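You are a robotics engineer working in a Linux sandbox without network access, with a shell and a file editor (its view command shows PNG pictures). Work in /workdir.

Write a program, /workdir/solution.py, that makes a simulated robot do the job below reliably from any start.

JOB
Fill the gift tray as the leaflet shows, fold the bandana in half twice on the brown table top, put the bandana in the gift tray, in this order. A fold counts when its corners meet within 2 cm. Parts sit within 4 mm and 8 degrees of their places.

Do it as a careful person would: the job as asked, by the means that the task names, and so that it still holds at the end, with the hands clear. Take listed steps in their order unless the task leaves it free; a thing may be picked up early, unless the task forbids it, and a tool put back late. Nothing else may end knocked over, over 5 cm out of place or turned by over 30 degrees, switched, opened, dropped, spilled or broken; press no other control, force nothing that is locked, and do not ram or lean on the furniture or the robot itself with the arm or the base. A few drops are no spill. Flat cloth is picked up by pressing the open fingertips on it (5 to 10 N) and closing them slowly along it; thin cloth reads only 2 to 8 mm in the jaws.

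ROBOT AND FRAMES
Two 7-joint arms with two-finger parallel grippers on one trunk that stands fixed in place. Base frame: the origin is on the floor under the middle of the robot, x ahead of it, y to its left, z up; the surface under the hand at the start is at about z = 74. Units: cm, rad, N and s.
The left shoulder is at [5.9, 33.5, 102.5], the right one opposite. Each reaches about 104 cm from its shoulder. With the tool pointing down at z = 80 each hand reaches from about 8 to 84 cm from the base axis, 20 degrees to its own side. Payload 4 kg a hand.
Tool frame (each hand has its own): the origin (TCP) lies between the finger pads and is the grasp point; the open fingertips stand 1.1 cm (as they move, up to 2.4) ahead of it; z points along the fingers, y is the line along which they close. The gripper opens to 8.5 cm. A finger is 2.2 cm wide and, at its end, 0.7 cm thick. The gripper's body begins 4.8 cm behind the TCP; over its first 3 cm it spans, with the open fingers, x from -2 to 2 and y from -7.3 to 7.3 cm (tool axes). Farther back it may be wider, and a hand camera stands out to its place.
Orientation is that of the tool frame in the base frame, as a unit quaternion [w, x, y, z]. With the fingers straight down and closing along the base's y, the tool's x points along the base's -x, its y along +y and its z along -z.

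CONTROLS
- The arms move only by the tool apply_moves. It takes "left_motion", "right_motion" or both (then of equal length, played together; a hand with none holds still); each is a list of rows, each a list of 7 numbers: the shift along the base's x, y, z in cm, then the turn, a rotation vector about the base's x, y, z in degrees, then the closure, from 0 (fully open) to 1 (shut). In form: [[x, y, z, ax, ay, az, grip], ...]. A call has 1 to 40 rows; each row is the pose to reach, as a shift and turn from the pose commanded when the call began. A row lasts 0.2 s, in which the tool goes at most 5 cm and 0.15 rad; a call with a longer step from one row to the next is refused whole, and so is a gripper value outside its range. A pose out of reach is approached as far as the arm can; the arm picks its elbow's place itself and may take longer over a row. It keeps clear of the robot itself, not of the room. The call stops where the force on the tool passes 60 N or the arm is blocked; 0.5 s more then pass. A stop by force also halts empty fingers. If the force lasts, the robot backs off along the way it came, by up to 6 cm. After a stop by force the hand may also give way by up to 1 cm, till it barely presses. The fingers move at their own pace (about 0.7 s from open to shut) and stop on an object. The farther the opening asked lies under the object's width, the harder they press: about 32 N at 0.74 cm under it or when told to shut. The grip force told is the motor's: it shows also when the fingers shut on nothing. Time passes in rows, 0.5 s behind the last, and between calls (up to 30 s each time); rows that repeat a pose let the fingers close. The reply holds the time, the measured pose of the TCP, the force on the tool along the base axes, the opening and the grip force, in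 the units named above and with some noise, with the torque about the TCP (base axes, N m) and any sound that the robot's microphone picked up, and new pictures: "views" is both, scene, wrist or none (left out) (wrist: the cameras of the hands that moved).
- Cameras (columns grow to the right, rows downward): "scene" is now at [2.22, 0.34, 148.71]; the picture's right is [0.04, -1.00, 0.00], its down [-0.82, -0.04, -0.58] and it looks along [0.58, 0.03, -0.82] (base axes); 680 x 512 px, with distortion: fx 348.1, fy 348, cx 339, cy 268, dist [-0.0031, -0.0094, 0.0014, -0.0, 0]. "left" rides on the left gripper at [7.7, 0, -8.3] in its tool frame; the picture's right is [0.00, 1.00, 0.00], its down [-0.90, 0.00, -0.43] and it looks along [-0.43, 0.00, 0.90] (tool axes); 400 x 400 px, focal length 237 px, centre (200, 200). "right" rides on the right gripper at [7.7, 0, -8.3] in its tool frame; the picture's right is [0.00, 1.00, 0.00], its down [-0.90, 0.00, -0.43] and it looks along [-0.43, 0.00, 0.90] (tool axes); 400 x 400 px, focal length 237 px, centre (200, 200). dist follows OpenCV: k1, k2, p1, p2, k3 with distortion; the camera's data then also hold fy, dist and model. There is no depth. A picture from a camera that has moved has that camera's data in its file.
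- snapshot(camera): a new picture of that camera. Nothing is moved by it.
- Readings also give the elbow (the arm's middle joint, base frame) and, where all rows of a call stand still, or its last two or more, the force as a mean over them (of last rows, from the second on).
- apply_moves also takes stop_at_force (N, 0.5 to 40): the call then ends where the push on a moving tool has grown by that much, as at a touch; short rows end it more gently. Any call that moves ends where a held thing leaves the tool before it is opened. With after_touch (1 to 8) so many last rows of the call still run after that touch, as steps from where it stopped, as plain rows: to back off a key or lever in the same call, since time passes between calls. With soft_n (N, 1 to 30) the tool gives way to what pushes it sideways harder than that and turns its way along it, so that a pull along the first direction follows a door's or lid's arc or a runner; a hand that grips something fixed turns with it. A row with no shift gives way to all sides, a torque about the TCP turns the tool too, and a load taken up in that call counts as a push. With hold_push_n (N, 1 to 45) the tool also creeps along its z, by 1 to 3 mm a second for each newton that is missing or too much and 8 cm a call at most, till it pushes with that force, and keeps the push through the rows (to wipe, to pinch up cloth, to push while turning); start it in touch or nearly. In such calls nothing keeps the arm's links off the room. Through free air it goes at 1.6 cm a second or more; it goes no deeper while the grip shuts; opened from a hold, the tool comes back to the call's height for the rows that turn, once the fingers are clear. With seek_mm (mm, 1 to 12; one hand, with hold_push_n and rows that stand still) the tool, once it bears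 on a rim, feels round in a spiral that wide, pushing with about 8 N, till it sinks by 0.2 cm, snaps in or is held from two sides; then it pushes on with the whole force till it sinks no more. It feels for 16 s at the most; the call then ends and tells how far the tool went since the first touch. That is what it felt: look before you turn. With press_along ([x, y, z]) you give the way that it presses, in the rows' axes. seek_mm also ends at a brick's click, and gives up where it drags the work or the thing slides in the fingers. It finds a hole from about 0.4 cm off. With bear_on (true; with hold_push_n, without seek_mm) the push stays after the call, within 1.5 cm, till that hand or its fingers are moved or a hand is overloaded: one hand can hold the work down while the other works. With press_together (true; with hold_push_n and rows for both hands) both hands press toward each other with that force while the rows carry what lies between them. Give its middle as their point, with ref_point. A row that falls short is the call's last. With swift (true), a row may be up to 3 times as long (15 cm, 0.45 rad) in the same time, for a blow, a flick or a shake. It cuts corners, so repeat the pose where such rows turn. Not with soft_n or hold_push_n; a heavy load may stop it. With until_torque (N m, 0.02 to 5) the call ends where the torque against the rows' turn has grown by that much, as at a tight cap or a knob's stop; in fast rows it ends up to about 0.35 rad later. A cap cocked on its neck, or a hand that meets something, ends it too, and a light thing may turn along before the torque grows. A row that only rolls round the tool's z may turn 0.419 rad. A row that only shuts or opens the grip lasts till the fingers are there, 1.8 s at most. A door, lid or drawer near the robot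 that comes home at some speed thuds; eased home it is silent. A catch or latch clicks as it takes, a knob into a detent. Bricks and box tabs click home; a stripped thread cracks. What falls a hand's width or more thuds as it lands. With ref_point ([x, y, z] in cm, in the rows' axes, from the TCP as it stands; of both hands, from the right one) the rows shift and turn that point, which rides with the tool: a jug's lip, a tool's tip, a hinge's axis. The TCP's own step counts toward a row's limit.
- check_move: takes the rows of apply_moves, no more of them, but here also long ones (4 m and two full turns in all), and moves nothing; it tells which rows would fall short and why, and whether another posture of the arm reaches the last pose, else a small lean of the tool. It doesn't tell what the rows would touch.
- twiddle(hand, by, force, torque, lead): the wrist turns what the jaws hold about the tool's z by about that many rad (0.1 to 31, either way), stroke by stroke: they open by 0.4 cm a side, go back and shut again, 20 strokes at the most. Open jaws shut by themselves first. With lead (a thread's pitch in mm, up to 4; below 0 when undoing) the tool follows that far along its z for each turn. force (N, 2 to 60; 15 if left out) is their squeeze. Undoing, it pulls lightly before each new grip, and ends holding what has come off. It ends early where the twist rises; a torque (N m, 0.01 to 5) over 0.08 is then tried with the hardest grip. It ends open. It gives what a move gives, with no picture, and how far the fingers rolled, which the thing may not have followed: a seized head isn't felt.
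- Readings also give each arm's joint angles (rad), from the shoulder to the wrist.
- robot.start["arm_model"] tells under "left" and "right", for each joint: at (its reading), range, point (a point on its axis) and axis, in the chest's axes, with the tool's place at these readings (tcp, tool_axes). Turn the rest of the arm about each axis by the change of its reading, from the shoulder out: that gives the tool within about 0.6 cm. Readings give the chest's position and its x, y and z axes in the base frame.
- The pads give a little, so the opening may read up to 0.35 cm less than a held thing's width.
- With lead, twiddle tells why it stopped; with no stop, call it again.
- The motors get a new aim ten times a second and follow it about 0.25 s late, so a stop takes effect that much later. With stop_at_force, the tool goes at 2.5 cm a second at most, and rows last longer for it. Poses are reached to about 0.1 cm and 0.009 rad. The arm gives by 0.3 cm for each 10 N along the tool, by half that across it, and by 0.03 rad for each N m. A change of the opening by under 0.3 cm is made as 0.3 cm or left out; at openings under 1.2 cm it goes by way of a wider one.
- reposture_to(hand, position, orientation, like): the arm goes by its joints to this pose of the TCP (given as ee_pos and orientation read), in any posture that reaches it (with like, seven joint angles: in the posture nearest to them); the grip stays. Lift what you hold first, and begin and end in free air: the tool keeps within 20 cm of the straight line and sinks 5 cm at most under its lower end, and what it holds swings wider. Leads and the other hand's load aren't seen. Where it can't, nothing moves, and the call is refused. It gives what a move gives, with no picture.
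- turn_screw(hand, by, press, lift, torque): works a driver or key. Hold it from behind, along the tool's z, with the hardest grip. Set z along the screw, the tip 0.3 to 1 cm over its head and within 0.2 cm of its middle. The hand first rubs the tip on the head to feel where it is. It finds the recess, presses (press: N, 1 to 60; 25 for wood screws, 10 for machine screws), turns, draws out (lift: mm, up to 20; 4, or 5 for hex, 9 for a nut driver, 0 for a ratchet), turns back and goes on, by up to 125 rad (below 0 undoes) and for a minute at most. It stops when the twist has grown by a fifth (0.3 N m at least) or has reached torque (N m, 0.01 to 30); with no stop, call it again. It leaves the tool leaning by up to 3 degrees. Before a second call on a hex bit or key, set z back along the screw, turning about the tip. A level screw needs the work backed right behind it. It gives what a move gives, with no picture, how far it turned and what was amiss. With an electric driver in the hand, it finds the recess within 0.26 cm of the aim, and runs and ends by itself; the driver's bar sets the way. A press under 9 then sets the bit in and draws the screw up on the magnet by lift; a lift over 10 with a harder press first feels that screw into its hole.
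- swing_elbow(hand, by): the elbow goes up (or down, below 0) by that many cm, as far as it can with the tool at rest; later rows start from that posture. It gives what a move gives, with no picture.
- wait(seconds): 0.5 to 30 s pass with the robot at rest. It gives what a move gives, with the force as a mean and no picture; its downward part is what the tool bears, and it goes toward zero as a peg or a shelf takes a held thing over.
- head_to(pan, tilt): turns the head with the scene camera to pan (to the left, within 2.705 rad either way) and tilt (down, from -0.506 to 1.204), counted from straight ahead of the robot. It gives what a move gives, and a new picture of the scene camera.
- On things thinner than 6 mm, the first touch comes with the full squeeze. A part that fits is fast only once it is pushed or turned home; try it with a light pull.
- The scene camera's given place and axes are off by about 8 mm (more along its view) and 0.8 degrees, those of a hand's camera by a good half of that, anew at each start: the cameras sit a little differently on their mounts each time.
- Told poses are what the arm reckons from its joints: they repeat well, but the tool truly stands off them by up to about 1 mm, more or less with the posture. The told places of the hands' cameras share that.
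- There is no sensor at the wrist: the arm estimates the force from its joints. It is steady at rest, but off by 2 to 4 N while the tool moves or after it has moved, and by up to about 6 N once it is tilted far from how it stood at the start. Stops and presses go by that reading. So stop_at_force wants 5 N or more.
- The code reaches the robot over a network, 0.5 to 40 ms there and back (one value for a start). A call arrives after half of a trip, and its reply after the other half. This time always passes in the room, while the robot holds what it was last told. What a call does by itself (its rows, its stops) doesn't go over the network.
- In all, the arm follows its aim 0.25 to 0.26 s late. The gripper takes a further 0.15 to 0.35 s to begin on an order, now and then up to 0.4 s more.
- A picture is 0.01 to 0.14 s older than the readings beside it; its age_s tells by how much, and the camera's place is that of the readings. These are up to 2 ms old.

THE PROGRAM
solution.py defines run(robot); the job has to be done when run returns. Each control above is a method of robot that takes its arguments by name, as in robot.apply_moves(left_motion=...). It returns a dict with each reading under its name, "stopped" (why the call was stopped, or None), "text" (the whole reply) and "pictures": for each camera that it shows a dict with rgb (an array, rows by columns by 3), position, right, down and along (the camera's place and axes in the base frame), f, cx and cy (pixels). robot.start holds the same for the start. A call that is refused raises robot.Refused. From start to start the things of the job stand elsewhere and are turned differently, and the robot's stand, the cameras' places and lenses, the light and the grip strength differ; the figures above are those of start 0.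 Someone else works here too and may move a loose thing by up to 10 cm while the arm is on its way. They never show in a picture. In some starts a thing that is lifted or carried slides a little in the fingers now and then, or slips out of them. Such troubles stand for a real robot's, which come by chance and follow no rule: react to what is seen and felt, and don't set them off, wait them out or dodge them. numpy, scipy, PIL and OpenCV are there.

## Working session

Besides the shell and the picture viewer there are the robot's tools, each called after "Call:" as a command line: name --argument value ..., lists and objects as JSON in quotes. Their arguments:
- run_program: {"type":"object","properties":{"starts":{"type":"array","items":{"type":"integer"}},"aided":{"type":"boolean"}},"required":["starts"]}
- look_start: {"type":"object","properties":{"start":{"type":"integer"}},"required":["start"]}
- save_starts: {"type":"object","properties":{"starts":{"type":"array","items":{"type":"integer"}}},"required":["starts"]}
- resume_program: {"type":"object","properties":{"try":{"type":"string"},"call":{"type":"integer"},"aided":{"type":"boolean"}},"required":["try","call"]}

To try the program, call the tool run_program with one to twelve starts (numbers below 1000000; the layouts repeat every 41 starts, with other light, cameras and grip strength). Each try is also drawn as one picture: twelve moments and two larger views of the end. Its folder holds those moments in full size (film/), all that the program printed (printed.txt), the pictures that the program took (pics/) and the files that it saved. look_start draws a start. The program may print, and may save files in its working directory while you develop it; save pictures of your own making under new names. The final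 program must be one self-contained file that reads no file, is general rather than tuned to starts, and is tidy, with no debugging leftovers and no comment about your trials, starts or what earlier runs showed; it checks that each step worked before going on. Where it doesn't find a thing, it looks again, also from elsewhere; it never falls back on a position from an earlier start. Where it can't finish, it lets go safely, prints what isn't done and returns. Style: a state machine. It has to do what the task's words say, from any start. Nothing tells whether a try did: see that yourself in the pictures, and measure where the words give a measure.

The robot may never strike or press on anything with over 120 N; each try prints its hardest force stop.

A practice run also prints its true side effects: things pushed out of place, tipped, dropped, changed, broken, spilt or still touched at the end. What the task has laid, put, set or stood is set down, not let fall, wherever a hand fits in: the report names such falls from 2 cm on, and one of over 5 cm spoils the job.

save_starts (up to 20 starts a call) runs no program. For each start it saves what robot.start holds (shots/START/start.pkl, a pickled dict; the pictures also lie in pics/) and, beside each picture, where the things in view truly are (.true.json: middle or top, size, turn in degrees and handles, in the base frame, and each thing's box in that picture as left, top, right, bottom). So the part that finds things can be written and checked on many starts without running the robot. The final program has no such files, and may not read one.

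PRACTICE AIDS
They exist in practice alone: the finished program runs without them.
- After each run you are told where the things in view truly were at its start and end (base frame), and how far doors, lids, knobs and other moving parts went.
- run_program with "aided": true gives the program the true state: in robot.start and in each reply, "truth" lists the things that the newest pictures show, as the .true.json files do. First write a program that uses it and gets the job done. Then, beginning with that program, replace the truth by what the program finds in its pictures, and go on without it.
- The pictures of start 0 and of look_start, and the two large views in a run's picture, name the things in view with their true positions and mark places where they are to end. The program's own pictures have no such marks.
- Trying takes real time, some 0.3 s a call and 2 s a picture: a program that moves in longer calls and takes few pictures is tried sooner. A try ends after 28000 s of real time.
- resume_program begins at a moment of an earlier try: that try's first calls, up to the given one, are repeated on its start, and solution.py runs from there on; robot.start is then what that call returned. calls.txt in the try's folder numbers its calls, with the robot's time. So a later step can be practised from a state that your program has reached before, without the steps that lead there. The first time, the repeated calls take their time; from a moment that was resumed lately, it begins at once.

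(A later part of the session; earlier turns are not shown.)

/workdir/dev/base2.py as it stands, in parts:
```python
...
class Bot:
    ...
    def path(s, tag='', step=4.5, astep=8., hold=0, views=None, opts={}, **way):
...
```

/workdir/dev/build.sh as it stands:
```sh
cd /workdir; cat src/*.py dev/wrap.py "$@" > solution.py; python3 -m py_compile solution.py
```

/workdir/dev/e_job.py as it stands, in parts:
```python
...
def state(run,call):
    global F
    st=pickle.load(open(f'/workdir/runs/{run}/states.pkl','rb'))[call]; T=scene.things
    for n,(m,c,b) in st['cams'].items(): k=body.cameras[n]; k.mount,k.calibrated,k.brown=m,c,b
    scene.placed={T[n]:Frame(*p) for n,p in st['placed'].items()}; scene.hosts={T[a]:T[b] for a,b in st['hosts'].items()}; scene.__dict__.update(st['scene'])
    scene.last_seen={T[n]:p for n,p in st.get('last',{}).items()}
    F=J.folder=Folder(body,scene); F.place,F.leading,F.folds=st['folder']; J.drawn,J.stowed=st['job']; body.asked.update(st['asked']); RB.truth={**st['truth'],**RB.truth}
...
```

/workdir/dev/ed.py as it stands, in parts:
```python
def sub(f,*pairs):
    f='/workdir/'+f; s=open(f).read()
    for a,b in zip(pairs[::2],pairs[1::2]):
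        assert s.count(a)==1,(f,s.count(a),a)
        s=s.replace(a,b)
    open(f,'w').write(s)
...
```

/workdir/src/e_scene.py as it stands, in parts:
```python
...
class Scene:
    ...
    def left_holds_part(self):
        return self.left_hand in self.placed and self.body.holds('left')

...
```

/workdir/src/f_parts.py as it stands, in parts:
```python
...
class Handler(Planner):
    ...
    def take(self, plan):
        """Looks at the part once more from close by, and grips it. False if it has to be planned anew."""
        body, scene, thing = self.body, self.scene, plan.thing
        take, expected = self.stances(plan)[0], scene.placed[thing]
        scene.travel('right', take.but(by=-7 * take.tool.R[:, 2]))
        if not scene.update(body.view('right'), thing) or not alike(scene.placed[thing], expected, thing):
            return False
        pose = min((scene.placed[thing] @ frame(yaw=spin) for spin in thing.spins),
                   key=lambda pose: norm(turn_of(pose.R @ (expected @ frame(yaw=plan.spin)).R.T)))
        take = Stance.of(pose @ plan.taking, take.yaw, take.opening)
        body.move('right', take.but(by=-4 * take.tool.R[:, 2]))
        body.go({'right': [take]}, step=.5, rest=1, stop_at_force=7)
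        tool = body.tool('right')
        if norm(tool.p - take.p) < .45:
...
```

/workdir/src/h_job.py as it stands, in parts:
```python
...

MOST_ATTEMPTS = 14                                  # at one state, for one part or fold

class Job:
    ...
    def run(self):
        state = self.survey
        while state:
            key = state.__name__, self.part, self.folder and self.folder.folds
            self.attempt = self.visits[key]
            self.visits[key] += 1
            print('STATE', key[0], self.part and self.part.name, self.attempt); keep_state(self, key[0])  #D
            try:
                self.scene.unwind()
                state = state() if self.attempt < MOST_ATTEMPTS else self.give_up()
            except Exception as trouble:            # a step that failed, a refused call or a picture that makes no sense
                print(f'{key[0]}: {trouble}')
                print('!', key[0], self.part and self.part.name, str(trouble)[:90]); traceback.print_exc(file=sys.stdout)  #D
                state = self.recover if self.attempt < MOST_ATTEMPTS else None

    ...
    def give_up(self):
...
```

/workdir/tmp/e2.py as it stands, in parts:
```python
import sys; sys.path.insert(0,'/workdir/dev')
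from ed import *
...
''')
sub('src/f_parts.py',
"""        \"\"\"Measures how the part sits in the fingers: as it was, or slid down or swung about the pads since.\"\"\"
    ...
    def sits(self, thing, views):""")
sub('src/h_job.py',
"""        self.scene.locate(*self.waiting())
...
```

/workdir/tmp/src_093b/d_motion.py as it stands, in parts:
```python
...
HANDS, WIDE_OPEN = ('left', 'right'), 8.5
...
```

```bash
cd /workdir && python3 - <<'E'
import sys; sys.path.insert(0,'/workdir/dev')
from ed import *
sub('src/h_job.py',"MOST_ATTEMPTS = 14                                  # at one state, for one part or fold",
"MOST_ATTEMPTS, MOST_TROUBLES = 24, 8                # at one state, and steps that may fail, for one part or fold",
"""            self.visits[key] += 1
""","""            self.visits[key] += 1
            hopeless = self.attempt >= (MOST_TROUBLES if state == self.recover else MOST_ATTEMPTS)
""","state = state() if self.attempt < MOST_ATTEMPTS else self.give_up()","state = self.give_up() if hopeless else state()",
"state = self.recover if self.attempt < MOST_ATTEMPTS else None","state = None if hopeless else self.recover")
sub('src/f_parts.py',"""        body, scene, thing = self.body, self.scene, plan.thing
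        take, expected""","""        body, scene, thing = self.body, self.scene, plan.thing
        if scene.left_holds_part():                 # it may have swung in the left hand's fingers
            plan.opening = min(plan.opening + 3, WIDE_OPEN)
        take, expected""")
E
cat src/g_cloth.py
```

```text
# ---------------------------------------------------------------- handling the bandana

HELD = 5.                                           # how much of the folded bandana the fingers gather to draw it
FILLED = Solid(0, 10.3, (TRAY_SIZE[0], 7.8), 0, 8)  # the end of the tray that the parts take up


class Outline:
    """The bandana as one picture shows it lying at about the level z: its border, its four corners and its area."""

    def __init__(self, view, z):
        self.view, self.z = view, z
        borders = cv2.findContours(view.cloth().astype(np.uint8), cv2.RETR_EXTERNAL, cv2.CHAIN_APPROX_NONE)[0]
        pixels = max(borders, key=cv2.contourArea, default=np.zeros((1, 1, 2), int))[:, 0]
        self.border = view.ground(pixels, z)
        flat = self.border[:, :2].astype(np.float32)
        self.area, self.corners = cv2.contourArea(flat), at_level(cv2.boxPoints(cv2.minAreaRect(flat)), z)
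        hidden = view.cover({})[pixels[:, 1], pixels[:, 0]] | ~view.inside(pixels, 2)
        self.whole = self.area > 60 and hidden.mean() < .02
        for band in (2, 1) if self.whole else ():
            self.corners = np.array([self.corner(*np.roll(self.corners, -k, 0)[[0, 1, 3]], band) for k in range(4)])
        self.middle = self.corners.mean(0)

    def corner(self, point, one, other, band):
        """Where the two stretches of the border cross that run from about this point toward its two neighbours."""
        lines = []
        for end in (one, other):
            along, aside, _ = frame(*point, heading(end - point)).inv(self.border).T
            near = (along > 1) & (along < .45 * norm(end - point)) & (np.abs(aside) < band)
            if near.sum() < 8:
                return point
            dx, dy, x, y = cv2.fitLine(self.border[near, :2].astype(np.float32), cv2.DIST_L1, 0, .01, .01).ravel()
            lines.append((-dy, dx, dx * y - dy * x))
        return at_height(np.linalg.lstsq(np.array(lines)[:, :2], np.array(lines)[:, 2], rcond=None)[0], self.z)

    def halving(self, toward):
        """The frame of the middle line that runs across this heading, and the size along and across that heading."""
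        sides = np.roll(self.corners, -1, 0) - self.corners
        a, b, c, d = np.roll(self.corners, -np.argmax(sides @ towards(toward)), 0)
        across = (c + d - a - b) / 2
        return frame(*self.middle[:2], TABLE, nearest_turn(heading(across) + 90, toward, 180)), vec(norm(b + c - a - d) / 2, norm(across))

    def folds(self):
        """How often the bandana is folded in half, by the lengths of its sides; None if they fit no neat fold."""
        sides = np.sort(norm(np.roll(self.corners, -1, 0) - self.corners, axis=1))
        print('  sides', sides, self.area)  #D
        for count, halves, (under, over) in ((0, (2, 2, 2, 2), (5, 2)), (1, (1, 1, 2, 2), (2.2, 1.5)), (2, (1, 1, 1, 1), (2.2, 1.5))):
            excess = sides - np.multiply(halves, CLOTH_SIDE / 2)
            if -under < excess.min() and excess.max() < over:
                return count
        return None

    def dots(self):
        """The middles of the pattern's white dots."""
        view = self.view
        _, _, blobs, middles = cv2.connectedComponentsWithStats((view.cloth() & ~view.colour['teal']).astype(np.uint8))
        points = view.ground(middles, self.z)
        across, down = (norm(view.ground(middles + step, self.z) - points, axis=1) for step in np.eye(2))
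        area = blobs[:, cv2.CC_STAT_AREA] * across * down
        return points[(area > .55) & (area < 2) & (blobs[:, cv2.CC_STAT_AREA] > .55 * blobs[:, 2:4].max(1) ** 2)]

    def middle_line(self, toward, span):
        """As halving, but through the cloth's own middle at two places span apart, which the dots tell whatever its wrinkles.

        Also tells how much slack lies between these places."""
        line, size = self.halving(toward)
        dots = line.inv(self.dots())[:, :2]
        offsets, strays = dots - DOT_PITCH * np.round(dots / DOT_PITCH), []
        for place in (-span / 2, span / 2):
            weights = np.exp(-(norm(dots - (0, place), axis=1) / 8) ** 2) * (np.abs(offsets[:, 0]) < 1.1)
            if (weights > .25).sum() < 4:
                raise Trouble('the pattern of the bandana is not to be made out')
            strays.append(np.polyfit(dots[:, 1] - place, offsets, 1, w=weights)[1])
        (shift, _), (skew, slack) = np.mean(strays, 0), strays[0] - strays[1]
        print('  dots', len(dots), np.array(strays).ravel(), size)  #D
        return line @ frame(shift, 0, 0, np.degrees(skew / span)), size[1], slack

    def unmoved_in(self, view):
        """Whether a later picture shows the pattern in the same place."""
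        points = self.middle + np.array(list(itertools.product(*[np.arange(-22, 22, .4)] * 2, [0])))
        points = points[view.sees(points, {}) & self.view.sees(points, {}) & (norm(points - view.eye.p, axis=1) < 26)]
        then, now = (v.sample(v.project(points)[None], v.colour['teal'].astype(np.float32))[0] for v in (self.view, view))
        print('  unmoved', len(points), likeness(then, now))  #D
        return likeness(then, now) > .6


def likeness(a, b):
    return unit(a - a.mean()) @ unit(b - b.mean()) if len(a) else 0.


def symmetry(view, line):
    """How well the pattern's two halves agree about a line near a frame's y axis."""
    white = cv2.GaussianBlur(view.pattern().astype(np.float32), (0, 0), 3)
    grid, hidden = np.array(list(itertools.product(np.arange(3, 10, .25), np.arange(-14, 14, .25), [0]))), view.cover({}).astype(np.float32)

    def agreement(angle, shift):
        pixels = np.array([view.project((line @ frame(shift, 0, 0, angle))(grid * (side, 1, 1))) for side in (1, -1)])
        return likeness(*view.sample(pixels, white)[:, (view.inside(pixels) & (view.sample(pixels, hidden) < .1)).all(0)])

    best = 0, 0
    for scale in (1, .2):
        angles, shifts = best[0] + scale * np.linspace(-4, 4, 11), best[1] + scale * np.linspace(-1.2, 1.2, 13)
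        best = max(itertools.product(angles, shifts), key=lambda guess: agreement(*guess))
    print('! sym %.1f %.2f %.2f' % (*best, agreement(*best)))  #D
    return agreement(*best)


class Crease:
    """A fold line in the fingers, and the way that it is to take.

    hands tells for each hand its place along the line, its lean along it and the side that it faces. A waypoint is
    the x, y and z of the fingertips' middle, the heading in which the line leads, and how far the fingers tilt back."""

    def __init__(self, body, hands, opening, take, lift, lay):
        self.body, self.hands, self.opening = body, hands, opening
        self.take, self.lift, self.lay = vec(*take), np.array(lift, float), np.array(lay, float)

    def spread(self, by):
        """The same with the hands farther apart."""
        hands = {hand: (place + np.sign(place) * by / 2, lean, side) for hand, (place, lean, side) in self.hands.items()}
        return Crease(self.body, hands, self.opening, self.take, self.lift, self.lay)

    def tool(self, hand, waypoint, opening):
        place, lean, side = self.hands[hand]
        line = frame(*waypoint[:4]).shifted(1.1 * abs(np.sin(np.radians(lean))) * UP)
        axes = line.R @ turn((0, waypoint[4], 0)) @ turn((lean, 0, 0)) @ turn((0, 0, 90 * side)) @ FINGERS_DOWN
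        return Frame(line((0, place, 0)) - axes[:, 2] * tip_reach(opening), axes)

    def ways(self, waypoints, opening=0., step=None):
        """Each hand's stances at the waypoints, or at every step between them."""
        if step:
            counts = [int(max(norm((b - a)[:3]) / step, np.abs((b - a)[3:]).max() / 5)) + 2 for a, b in zip(waypoints, waypoints[1:])]
            waypoints = np.vstack([np.linspace(a, b, n)[1:] for a, b, n in zip(waypoints, waypoints[1:], counts)])
        ways = {}
        for hand in self.hands:
            yaw = self.body.arms[hand].stance(self.tool(hand, self.take, 0), 0).yaw - self.take[3]
            ways[hand] = [Stance.of(self.tool(hand, waypoint, opening), yaw + waypoint[3], opening) for waypoint in waypoints]
        return ways

    def strain(self):
        """How awkward the way is for the arms; without end where one can't reach or would come too near the trunk."""
        cost = 0
        for hand, waypoint in itertools.product(self.hands, [self.take, self.lift[-1], *self.lay]):
            arm, tool = self.body.arms[hand], self.tool(hand, waypoint, 0)
            span, twist = arm.span(tool), self.ways([waypoint])[hand][0].yaw - arm.bearing(tool.p) - 180
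            if not ARM_SPAN[0] + 3 < span < ARM_SPAN[1] or norm(tool((0, 0, -WRIST_TO_TCP))[:2]) < 27 or abs(twist) > 170:
                return np.inf
            cost += (max(span - 64, 40 - span, 0) / 8) ** 2 + (twist / 170) ** 4 + (self.hands[hand][1] / 40) ** 2
        return cost


def draping(end, length, tilts):
    """The waypoints by which a hanging length of cloth brushes the table, so that it trails, and is laid."""
    steps = (length + 6.3, length + 1.8, tilts[0]), (length - 1.7, length - 1.2, tilts[0]), (0, 1, tilts[1])
    return [(*(end[:2] - back * towards(end[2])[:2]), TABLE + height, end[2], tilt) for back, height, tilt in steps]


class Folder:
    """Folds the bandana by lifting its middle line and laying it down trailing, and carries it by its last crease."""

    def __init__(self, body, scene):
        self.body, self.scene = body, scene
        self.place, self.leading, self.folds = scene.cloth_middle, 180., 0   # leading: the heading of its last crease

    def outline(self):
        """Looks at the bandana from above, from place after place until one picture shows all of it."""
        for further, spin in ((0, 0), (5, 0), (10, 30), (16, -90), (24, 90)):
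            yaw = nearest_turn(self.leading - self.body.arms['right'].bearing(self.place), 180, 180 if self.folds == 1 else 90)
            view = self.scene.look(at_height(self.place, TABLE), (44, 24, 24)[self.folds] + further, yaw + spin)
            outline = Outline(view, self.scene.floor(self.place[None]).item() + (.12, .4, .6)[self.folds])
            print('  outline', outline.whole, round(outline.area), outline.corners[:, :2].ravel())  #D
            if outline.area > 60:
                self.place = outline.middle
            if outline.whole:
                return outline
        raise Trouble('the bandana is not to be seen whole')

    def free_ends(self, ideal, headings, run, width):
        """Places and headings (x, y, heading) to which the cloth can be laid over bare table, the best first."""
        scene, ends = self.scene, []
        swept = np.array([(x, y, 1) for x in np.linspace(-run, 2.5, 7) for y in np.linspace(-width / 2, width / 2, 7)])
        for x, y, toward in itertools.product(range(36, 76, 2), range(-24, 33, 4), headings):
            points = frame(x, y, TABLE, toward)(swept)
            if scene.on_table(points[[0, 6, -7, -1]]) and scene.clearance(points) > 2.9:
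                ends.append(vec(x, y, toward))
        return sorted(ends, key=ideal)

    def clears(self, crease, length, width):
        """Whether the hands, and the cloth while it hangs from them, keep off the things all along the way."""
        fingers = np.vstack(hand_points(2))
        way = np.vstack([np.linspace(a, b, 4) for a, b in zip([crease.lift[-1], *crease.lay], crease.lay)])
        hanging = np.array([(x, y, z) for x in (-2, 2) for y in np.linspace(-width / 2, width / 2, 7) for z in (-length - 1, -length / 2)])
        return (all(self.scene.clearance(crease.tool(hand, waypoint, 0)(fingers)) > .6 for hand in crease.hands for waypoint in way)
                and all(self.scene.clearance(frame(*waypoint[:4])(hanging)) > .5 for waypoint in way[:4]))

    def approach(self, crease):
        """The ways by which the hands, one after the other, come beside their places, and then together over them."""
        ways = {hand: [self.body.stance(hand)] for hand in crease.hands}
        over = crease.ways([crease.take + (0, 0, 5, 0, 0)], crease.opening)
        for hand in sorted(crease.hands, reverse=True):
            aside = over[hand][0].but(by=(-2, 8 if hand == 'left' else -8, 3))
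            for stance in self.scene.way(ways[hand][0], aside):
                for other, way in ways.items():
                    way.append(stance if other == hand else way[-1])
        return {hand: way[1:] + over[hand] for hand, way in ways.items()}

    def easiest(self, creases, length=0., width=0.):
        """Of the creases, each with a cost, the best that the arms can carry through; None if there is none."""
        ranked = sorted(((cost + crease.strain(), crease) for cost, crease in creases), key=lambda entry: entry[0])
        for cost, crease in ranked[:150]:
            if cost < np.inf and self.clears(crease, length, width):
                onward = crease.ways(np.vstack([crease.take, crease.lift, crease.lay]))
                ways = {hand: way + onward[hand] for hand, way in self.approach(crease).items()}
                if ('left' in ways or self.body.can_go('right', ways['right'])) and self.body.can_go_together(ways):
                    print('! crease', round(cost, 1), *[np.array(v) for v in crease.hands.values()], crease.take[[0, 1, 3]], crease.lay[-1][[0, 1, 3]])  #D
                    return crease
        return None

    def carry(self, crease, waypoints, step, opening=0., rest=0):
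        stopped = self.body.go(crease.ways(waypoints, opening, step), rest=rest)
        if stopped:
            raise Trouble(f'the hands were stopped at the bandana: {stopped}')

    def hover(self, crease, outline):
        """Brings the open hands over the line. False if the bandana has been moved meanwhile."""
        stopped = self.body.go(self.approach(crease))
        if stopped:
            raise Trouble(f'the hands did not get to the bandana: {stopped}')
        return outline.unmoved_in(self.body.view('right'))

    def knead(self, crease, pushes, waypoints, openings):
        """Presses the fingertips on the cloth and takes them slowly through the openings, the left hand a little ahead."""
        rows = {}
        for hand, push in pushes.items():
            way = [crease.ways([waypoint], opening)[hand][0] for waypoint, opening in zip(waypoints, openings)]
            pressing = [self.body.arms[hand].braced(stance, push) for stance in way]
            later = 2 * (hand == 'right')
            rows[hand] = ([pressing[0].but(by=.03 * push * UP)] + pressing[:1] * (2 + later) + pressing + pressing[-1:] * (3 - later)
                          + [way[-1].but(by=.3 * UP)] * 2)
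        self.body.send(rows, {})

    def pinch(self, crease, pushes, closing=None):
        """Gathers the cloth between the fingers, which shut along the waypoints closing if there are any."""
        closing = closing or [crease.take] * 9
        self.carry(crease, [crease.take + (0, 0, 5, 0, 0), closing[0] + (0, 0, .8, 0, 0)], 2, crease.opening)
        moved()  #D
        self.knead(crease, pushes, closing, np.linspace(crease.opening, 0, len(closing)))
        moved(crease)  #D

    def even(self, crease):
        """Whether each hand's picture shows that it has gathered as much cloth from one side as from the other."""
        line = frame(*crease.take[:4])
        return min(symmetry(self.body.view(hand), line @ frame(0, place, .2)) for hand, (place, _, _) in crease.hands.items()) > .8

    def holds(self, crease, least, most=9.):
        return all(least < self.body.width(hand) < most for hand in crease.hands)

    def let_go(self, crease, waypoint, opening, onward=0.):
        """Opens the fingers, and draws them off the crease the way that they lean."""
        tilt = np.radians(waypoint[4])
        lifted = waypoint + (0, 0, opening / 2 * abs(np.sin(tilt)), 0, 0)
        off = lifted + np.r_[(4 * np.sin(tilt) + onward) * towards(waypoint[3])[:2], 4 * np.cos(tilt), 0, 0]
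        self.body.go(crease.ways([lifted], opening))
        self.body.go(crease.ways([off, off + (0, 0, 8, 0, -waypoint[4])], opening), step=2.5)

    def lift_and_lay(self, crease, least):
        """Lifts what the fingers have pinched and lays it down. False if it wasn't held, and has been left as it was."""
        low = crease.take + (crease.lift[0] - crease.take) * 3.5 / (crease.lift[0] - crease.take)[2]
        self.carry(crease, [crease.take, low], 1.5, rest=1)
        print('  low', [self.body.width(hand) for hand in crease.hands])  #D
        if not self.holds(crease, least):
            self.carry(crease, [low, crease.take + (0, 0, .7, 0, 0)], 1.5)
            return False
        self.carry(crease, [low, *crease.lift, crease.lay[0]], 2, rest=3)
        probe('hang', crease.lay[0][3])  #D
        self.carry(crease, crease.lay, 1.5)
        probe('laid', crease.lay[-1][3])  #D
        return True

    def finish(self, crease, held, least, slack=0.):
        """Lays the fold if it is well held, or else strokes the pinch out again; then takes the left hand away."""
        if held and self.lift_and_lay(crease.spread(slack), least):
            self.let_go(crease.spread(slack), crease.lay[-1], 2.4)
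            self.leading, self.folds = crease.lay[-1][3], self.folds + 1
            self.place = at_height(crease.lay[-1], TABLE) - 6 * towards(self.leading)
        else:
            print('! undo', [self.body.width(hand) for hand in crease.hands])  #D
            self.knead(crease, dict.fromkeys(crease.hands, 8), [crease.take] * 6, np.linspace(0, crease.opening + .8, 6))
            self.let_go(crease, crease.take + (0, 0, 1, 0, 0), crease.opening + .8)
        self.scene.park('left')

    def press(self, point, push=0., shift=np.zeros(3), spin=0.):
        """Presses the shut fingers on the bandana at a point, and slides and turns them. False if the hand can't do that."""
        arm, now, hand = self.body.arms['right'], self.body.stance('right'), np.vstack(hand_points(0))
        yaws = sorted((arm.bearing(point) + yaw for yaw in (180, 135, 225, 90, 270)), key=lambda yaw: abs(yaw - now.yaw))
        for lean, yaw in itertools.product((0, 15, 30, 45), yaws):
            down = Stance.by_tips(point, yaw, lean * level(point + shift / 2 - arm.shoulder), 0)
            down = down.but(by=(point[2] - down.tool(hand)[:, 2].min()) * UP)
            end = Stance(down.p + shift, yaw + spin, down.lean, 0)
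            over, way = down.but(by=6 * UP), [down, arm.braced(down, push), arm.braced(end, push), end, end.but(by=6 * UP)]
            if (all(self.scene.clearance(stance.tool(hand)) > .3 and arm.span(stance.tool) < ARM_SPAN[1] for stance in (down, end))
                    and self.body.can_go('right', self.scene.way(now, over) + way)):
                self.scene.travel('right', over, CRUISE - 4)
                self.body.move('right', *way, step=1)
                return True
        return False

    def draw_smooth(self, outline):
        """Draws the open bandana by its right side toward the middle of the table: it trails, and its wrinkles even out."""
        line, (_, width) = outline.halving(180)
        tow, facing, draws = width / 2 - 2.5, heading(line.R[:, 1]), []
        start = line((0, tow, .1))
        square = np.array(list(itertools.product(*[np.linspace(-width / 2, width / 2, 7)] * 2, [1])))
        for course, length in itertools.product(range(-130, -59, 5), range(7, 35, 3)):
            trailing = course + 2 * np.degrees(np.arctan(np.tan(np.radians(facing - course) / 2) * np.exp(-length / tow)))
            shift = length * towards(course)
            end = frame(*(start + shift - tow * towards(trailing)), trailing)
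            overhang = max(self.scene.table[0, 0] - end(square)[:, 0].min(), 0)
            if self.scene.clearance(end(square)) > 2.9:
                cost = ((end.p[0] - 53) / 14) ** 2 + ((end.p[1] - 6) / 8) ** 2 + ((trailing + 90) / 12) ** 2 + overhang ** 2
                draws.append((cost, shift, trailing - facing, end.p))
        for _, shift, spin, self.place in sorted(draws, key=lambda draw: draw[0]):
            if self.press(start, 4, shift, spin):
                print('! draw', line.p[:2], round(facing), self.place[:2], round(facing + spin), self.body.stance('right').lean)  #D
                return
        raise Trouble('the bandana cannot be drawn smooth')

    def first_fold(self, outline, attempt):
        """Both hands take the middle line near its ends, and lay the bandana toward the robot."""
        line, width, slack = outline.middle_line(180, 8 * DOT_PITCH)
        place, opening = CLOTH_SIDE / 2 - 2 - slack / 2, (3.2, 5.7)[attempt % 2]
        take, length, creases = vec(*line((0, 0, .1)), heading(line.R[:, 0]) % 360, 0), (CLOTH_SIDE - opening) / 2, []

        def ideal(end):
            return (norm(end[:2] - (49, 4)) / 8) ** 2

        ends = self.free_ends(ideal, [180], 24, 35)[:16]
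        for end, tilts, left, right in itertools.product(ends, ((15, 30), (30, 30), (15, 20)), (0, 15), (0, -15, -30)):
            hands = {'left': (-place, left, 1), 'right': (place, right, -1)}
            lay = draping(end, length, tilts)
            crease = Crease(self.body, hands, opening, take, [(*take[:2], lay[0][2], take[3], tilts[0])], lay)
            creases.append((ideal(end) + (30 - tilts[1]) / 5, crease))
        crease = self.easiest(creases, length, width)
        if crease is None:
            self.draw_smooth(outline)
        if crease is None or not self.hover(crease, outline):
            return self.scene.park('left')
        self.pinch(crease, {'left': 8, 'right': 8})
        self.finish(crease, self.holds(crease, .12) and (attempt > 2 or self.even(crease)), .12, slack)

    def second_fold(self, outline, attempt):
        """The hands stand one behind the other on the middle line and take both layers."""
        line, width, _ = outline.middle_line(self.leading + 90, 9)
        opening = (6, 5.6, 6.4)[attempt % 3]
        take, length, creases = vec(*line((0, 0, .2)), heading(line.R[:, 0]) % 360, 0), (CLOTH_SIDE - opening) / 2 + 1, []

        def ideal(end):
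            return (norm(end[:2] - 12 * towards(end[2])[:2] - (53, 17)) / 8) ** 2

        ends = self.free_ends(ideal, [take[3]], 24, 20)[:20]
        for end, tilt, (left, right) in itertools.product(ends, (15, 30), ((0, 25), (10, 35), (20, 45))):
            hands = {'left': (width / 2 - 3.6, left, -1), 'right': (3.4 - width / 2, right, 1)}
            lay = draping(end, length, (tilt, 30))
            creases.append((ideal(end), Crease(self.body, hands, opening, take, [(*take[:2], lay[0][2], take[3], 0)], lay)))
        crease = self.easiest(creases, length, width)
        if crease is None:
            raise Trouble('there is no room for the second fold')
        if not self.hover(crease, outline):
            return self.scene.park('left')
        self.pinch(crease, {'left': 25, 'right': 15})
        self.finish(crease, self.holds(crease, .26, .7), .26)

    def lanes(self, outline, tray):
        """The ways to draw the folded bandana over the table to a wall of the tray at this pose.

        Each is a cost, the frame of the bed, and the places and headings (x, y, heading) of the hand."""
        scene, (line, (size, width)), lanes = self.scene, outline.halving(self.leading), []
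        start, trail = line @ frame(size / 2 - HELD), size - HELD
        cloth = np.array(list(itertools.product(np.linspace(-trail, 2.5, 4), np.linspace(-width / 2, width / 2, 5), [1])))
        t = np.linspace(0, 1, 31)[:, None]
        for entry, run_up in itertools.product((0, 90, 180), (5, 12, 20)):
            bed = tray @ frame(0, BED_Y, TRAY_WALL, entry)
            a, b, c, d = start.p, start((8, 0, 0)), bed((-14 - run_up, 0, 0)), bed((-14, 0, 0))
            tail, lane = start((-.7 * trail, 0, 0)), []
            for point in (1 - t) ** 3 * a + 3 * t * (1 - t) * ((1 - t) * b + t * c) + t ** 3 * d:
                lane.append((*point[:2], nearest_turn(heading(point - tail), self.leading)))
                tail = point - .7 * trail * level(point - tail)
            askew, bend = angle_between(towards(lane[-1][2]), bed.R[:, 0]), np.ptp(np.array(lane)[:, 2])
            if askew > 22 or bend > 65:
                continue
            swept = np.vstack([frame(x, y, TABLE, toward)(cloth) for x, y, toward in lane[::3]])
            beyond = scene.table[0, 0] - swept[:, 0].min()
            if (beyond < 3.5 and FILLED.distance(tray.inv(swept)).min() > 1.5 and scene.clearance(swept, scene.tray, *scene.riders(scene.tray)) > 2
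                    and norm(np.vstack([swept, bed.p]) - self.body.arms['right'].shoulder, axis=1).max() < 92):
                lanes.append(((askew / 12) ** 2 + (bend / 45) ** 2 + max(beyond, 0) / 2, bed, lane[3::3]))
        return lanes

    def stow(self, outline):
        """One finger pins the folded bandana while the other gathers its crease. It is drawn into the tray with its end
        trailing all the way: hanging free, its layers would part."""
        tray, opening, creases = self.scene.placed[self.scene.tray], HELD + 1.2, []
        line, (size, _) = outline.halving(self.leading)
        closing = [vec(*line((size / 2 - HELD + w / 2, 0, .3)), heading(line.R[:, 0]), 0) for w in np.linspace(opening, 0, 9)]
        closing = [vec(*waypoint[:3], nearest_turn(waypoint[3], self.leading), 0) for waypoint in closing]
        for (cost, bed, lane), tilt, lean, side in itertools.product(self.lanes(outline, tray), (20, 0), (0, 15, -15, 30, -30), (1, -1)):
            toward, end = nearest_turn(heading(bed.R[:, 0]), lane[-1][2]), size / 2 - HELD + 1.2
            lift = [(x, y, TABLE + np.interp(norm((x, y) - bed.p[:2]), (14, 21), (7.4, 4.6)), course, tilt) for x, y, course in lane]
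            lay = [(*bed((x, 0, z)), toward, t) for x, z, t in ((-11, 7, tilt), (-8, 7, tilt), (end - 4, 4, 8), (end, 1, 8))]
            creases.append((cost + (20 - tilt) / 10, Crease(self.body, {'right': (0, lean, side)}, opening, closing[-1], lift, lay)))
        crease = self.easiest(creases)
        if crease is None:
            raise Trouble('there is no way into the tray')
        if not self.hover(crease, outline):
            return False
        self.pinch(crease, {'right': 20}, closing)
        laid = self.holds(crease, .33) and self.lift_and_lay(crease, .26)
        self.let_go(crease, crease.lay[-1] if laid else crease.take + (0, 0, .7, 0, 0), 2.6, 2)
        if laid:
            self.place, self.leading = tray((0, BED_Y, 0)), crease.lay[-1][3]
        return laid

    def overhang(self, outline):
        """How far the bandana reaches beyond its bed in the tray; below zero if it lies within."""
        bed = self.scene.placed[self.scene.tray] @ frame(0, BED_Y)
        return (np.abs(bed.inv(outline.border)[:, :2]) - (TRAY_SIZE[0] / 2 - TRAY_WALL, TRAY_SIZE[1] / 2 - TRAY_WALL + BED_Y)).max()

    def smooth(self, outline):
        """Pats the crease down that was gripped, and slides the bandana to the middle of its bed."""
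        line, (size, width) = outline.halving(self.leading)
        shift = at_height(self.scene.placed[self.scene.tray]((0, BED_Y, 0)) - outline.middle, 0)
        top = TRAY_WALL + .55
        self.press(line((size / 2 - 2, 0, top)))
        self.press(line((size / 2 - 2.5, 2.5 - width / 2, top)))
        if norm(shift) > 1:
            self.press(line((0, 0, top)) + 4 * unit(shift), shift=shift)

    def put_down(self):
        """Lowers whatever the hands hold of the bandana, and lets go."""
        holding = [hand for hand in HANDS if self.body.asked[hand] == 0 and self.body.width(hand) > .12]
        if holding:
            self.body.go({hand: [self.body.stance(hand).but(z=TABLE + 3.5)] for hand in holding}, step=.5, stop_at_force=8)
            self.place = self.body.tool(holding[0]).p
        self.body.go({hand: [self.body.stance(hand).but(opening=2.4)] for hand in HANDS})
```

```bash
cd /workdir && sh dev/build.sh && tail -5 solution.py
```

```text
    LOG.snapshot(camera='right'); c=np.array(LOG.truth['bandana']['own_corners'])
    if crease is None: BEFORE=c; return
    r=[r for _,_,r in LOG.log if 'left_gripper_width' in r][-1]; w,x,y,z=r['right_orientation']; R=Rotation.from_quat([x,y,z,w]).as_matrix(); d=towards(crease.take[3])
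    a,b=(BEFORE-crease.take[:3])@d,(c-crease.take[:3])@d
    print('! pinch at',fm(a),'in',fm(np.abs(a)-np.abs(b)),'tilt %.2f'%np.degrees(R[:,2]@d),'w',*[r[h+'_gripper_width'] for h in crease.hands])
```

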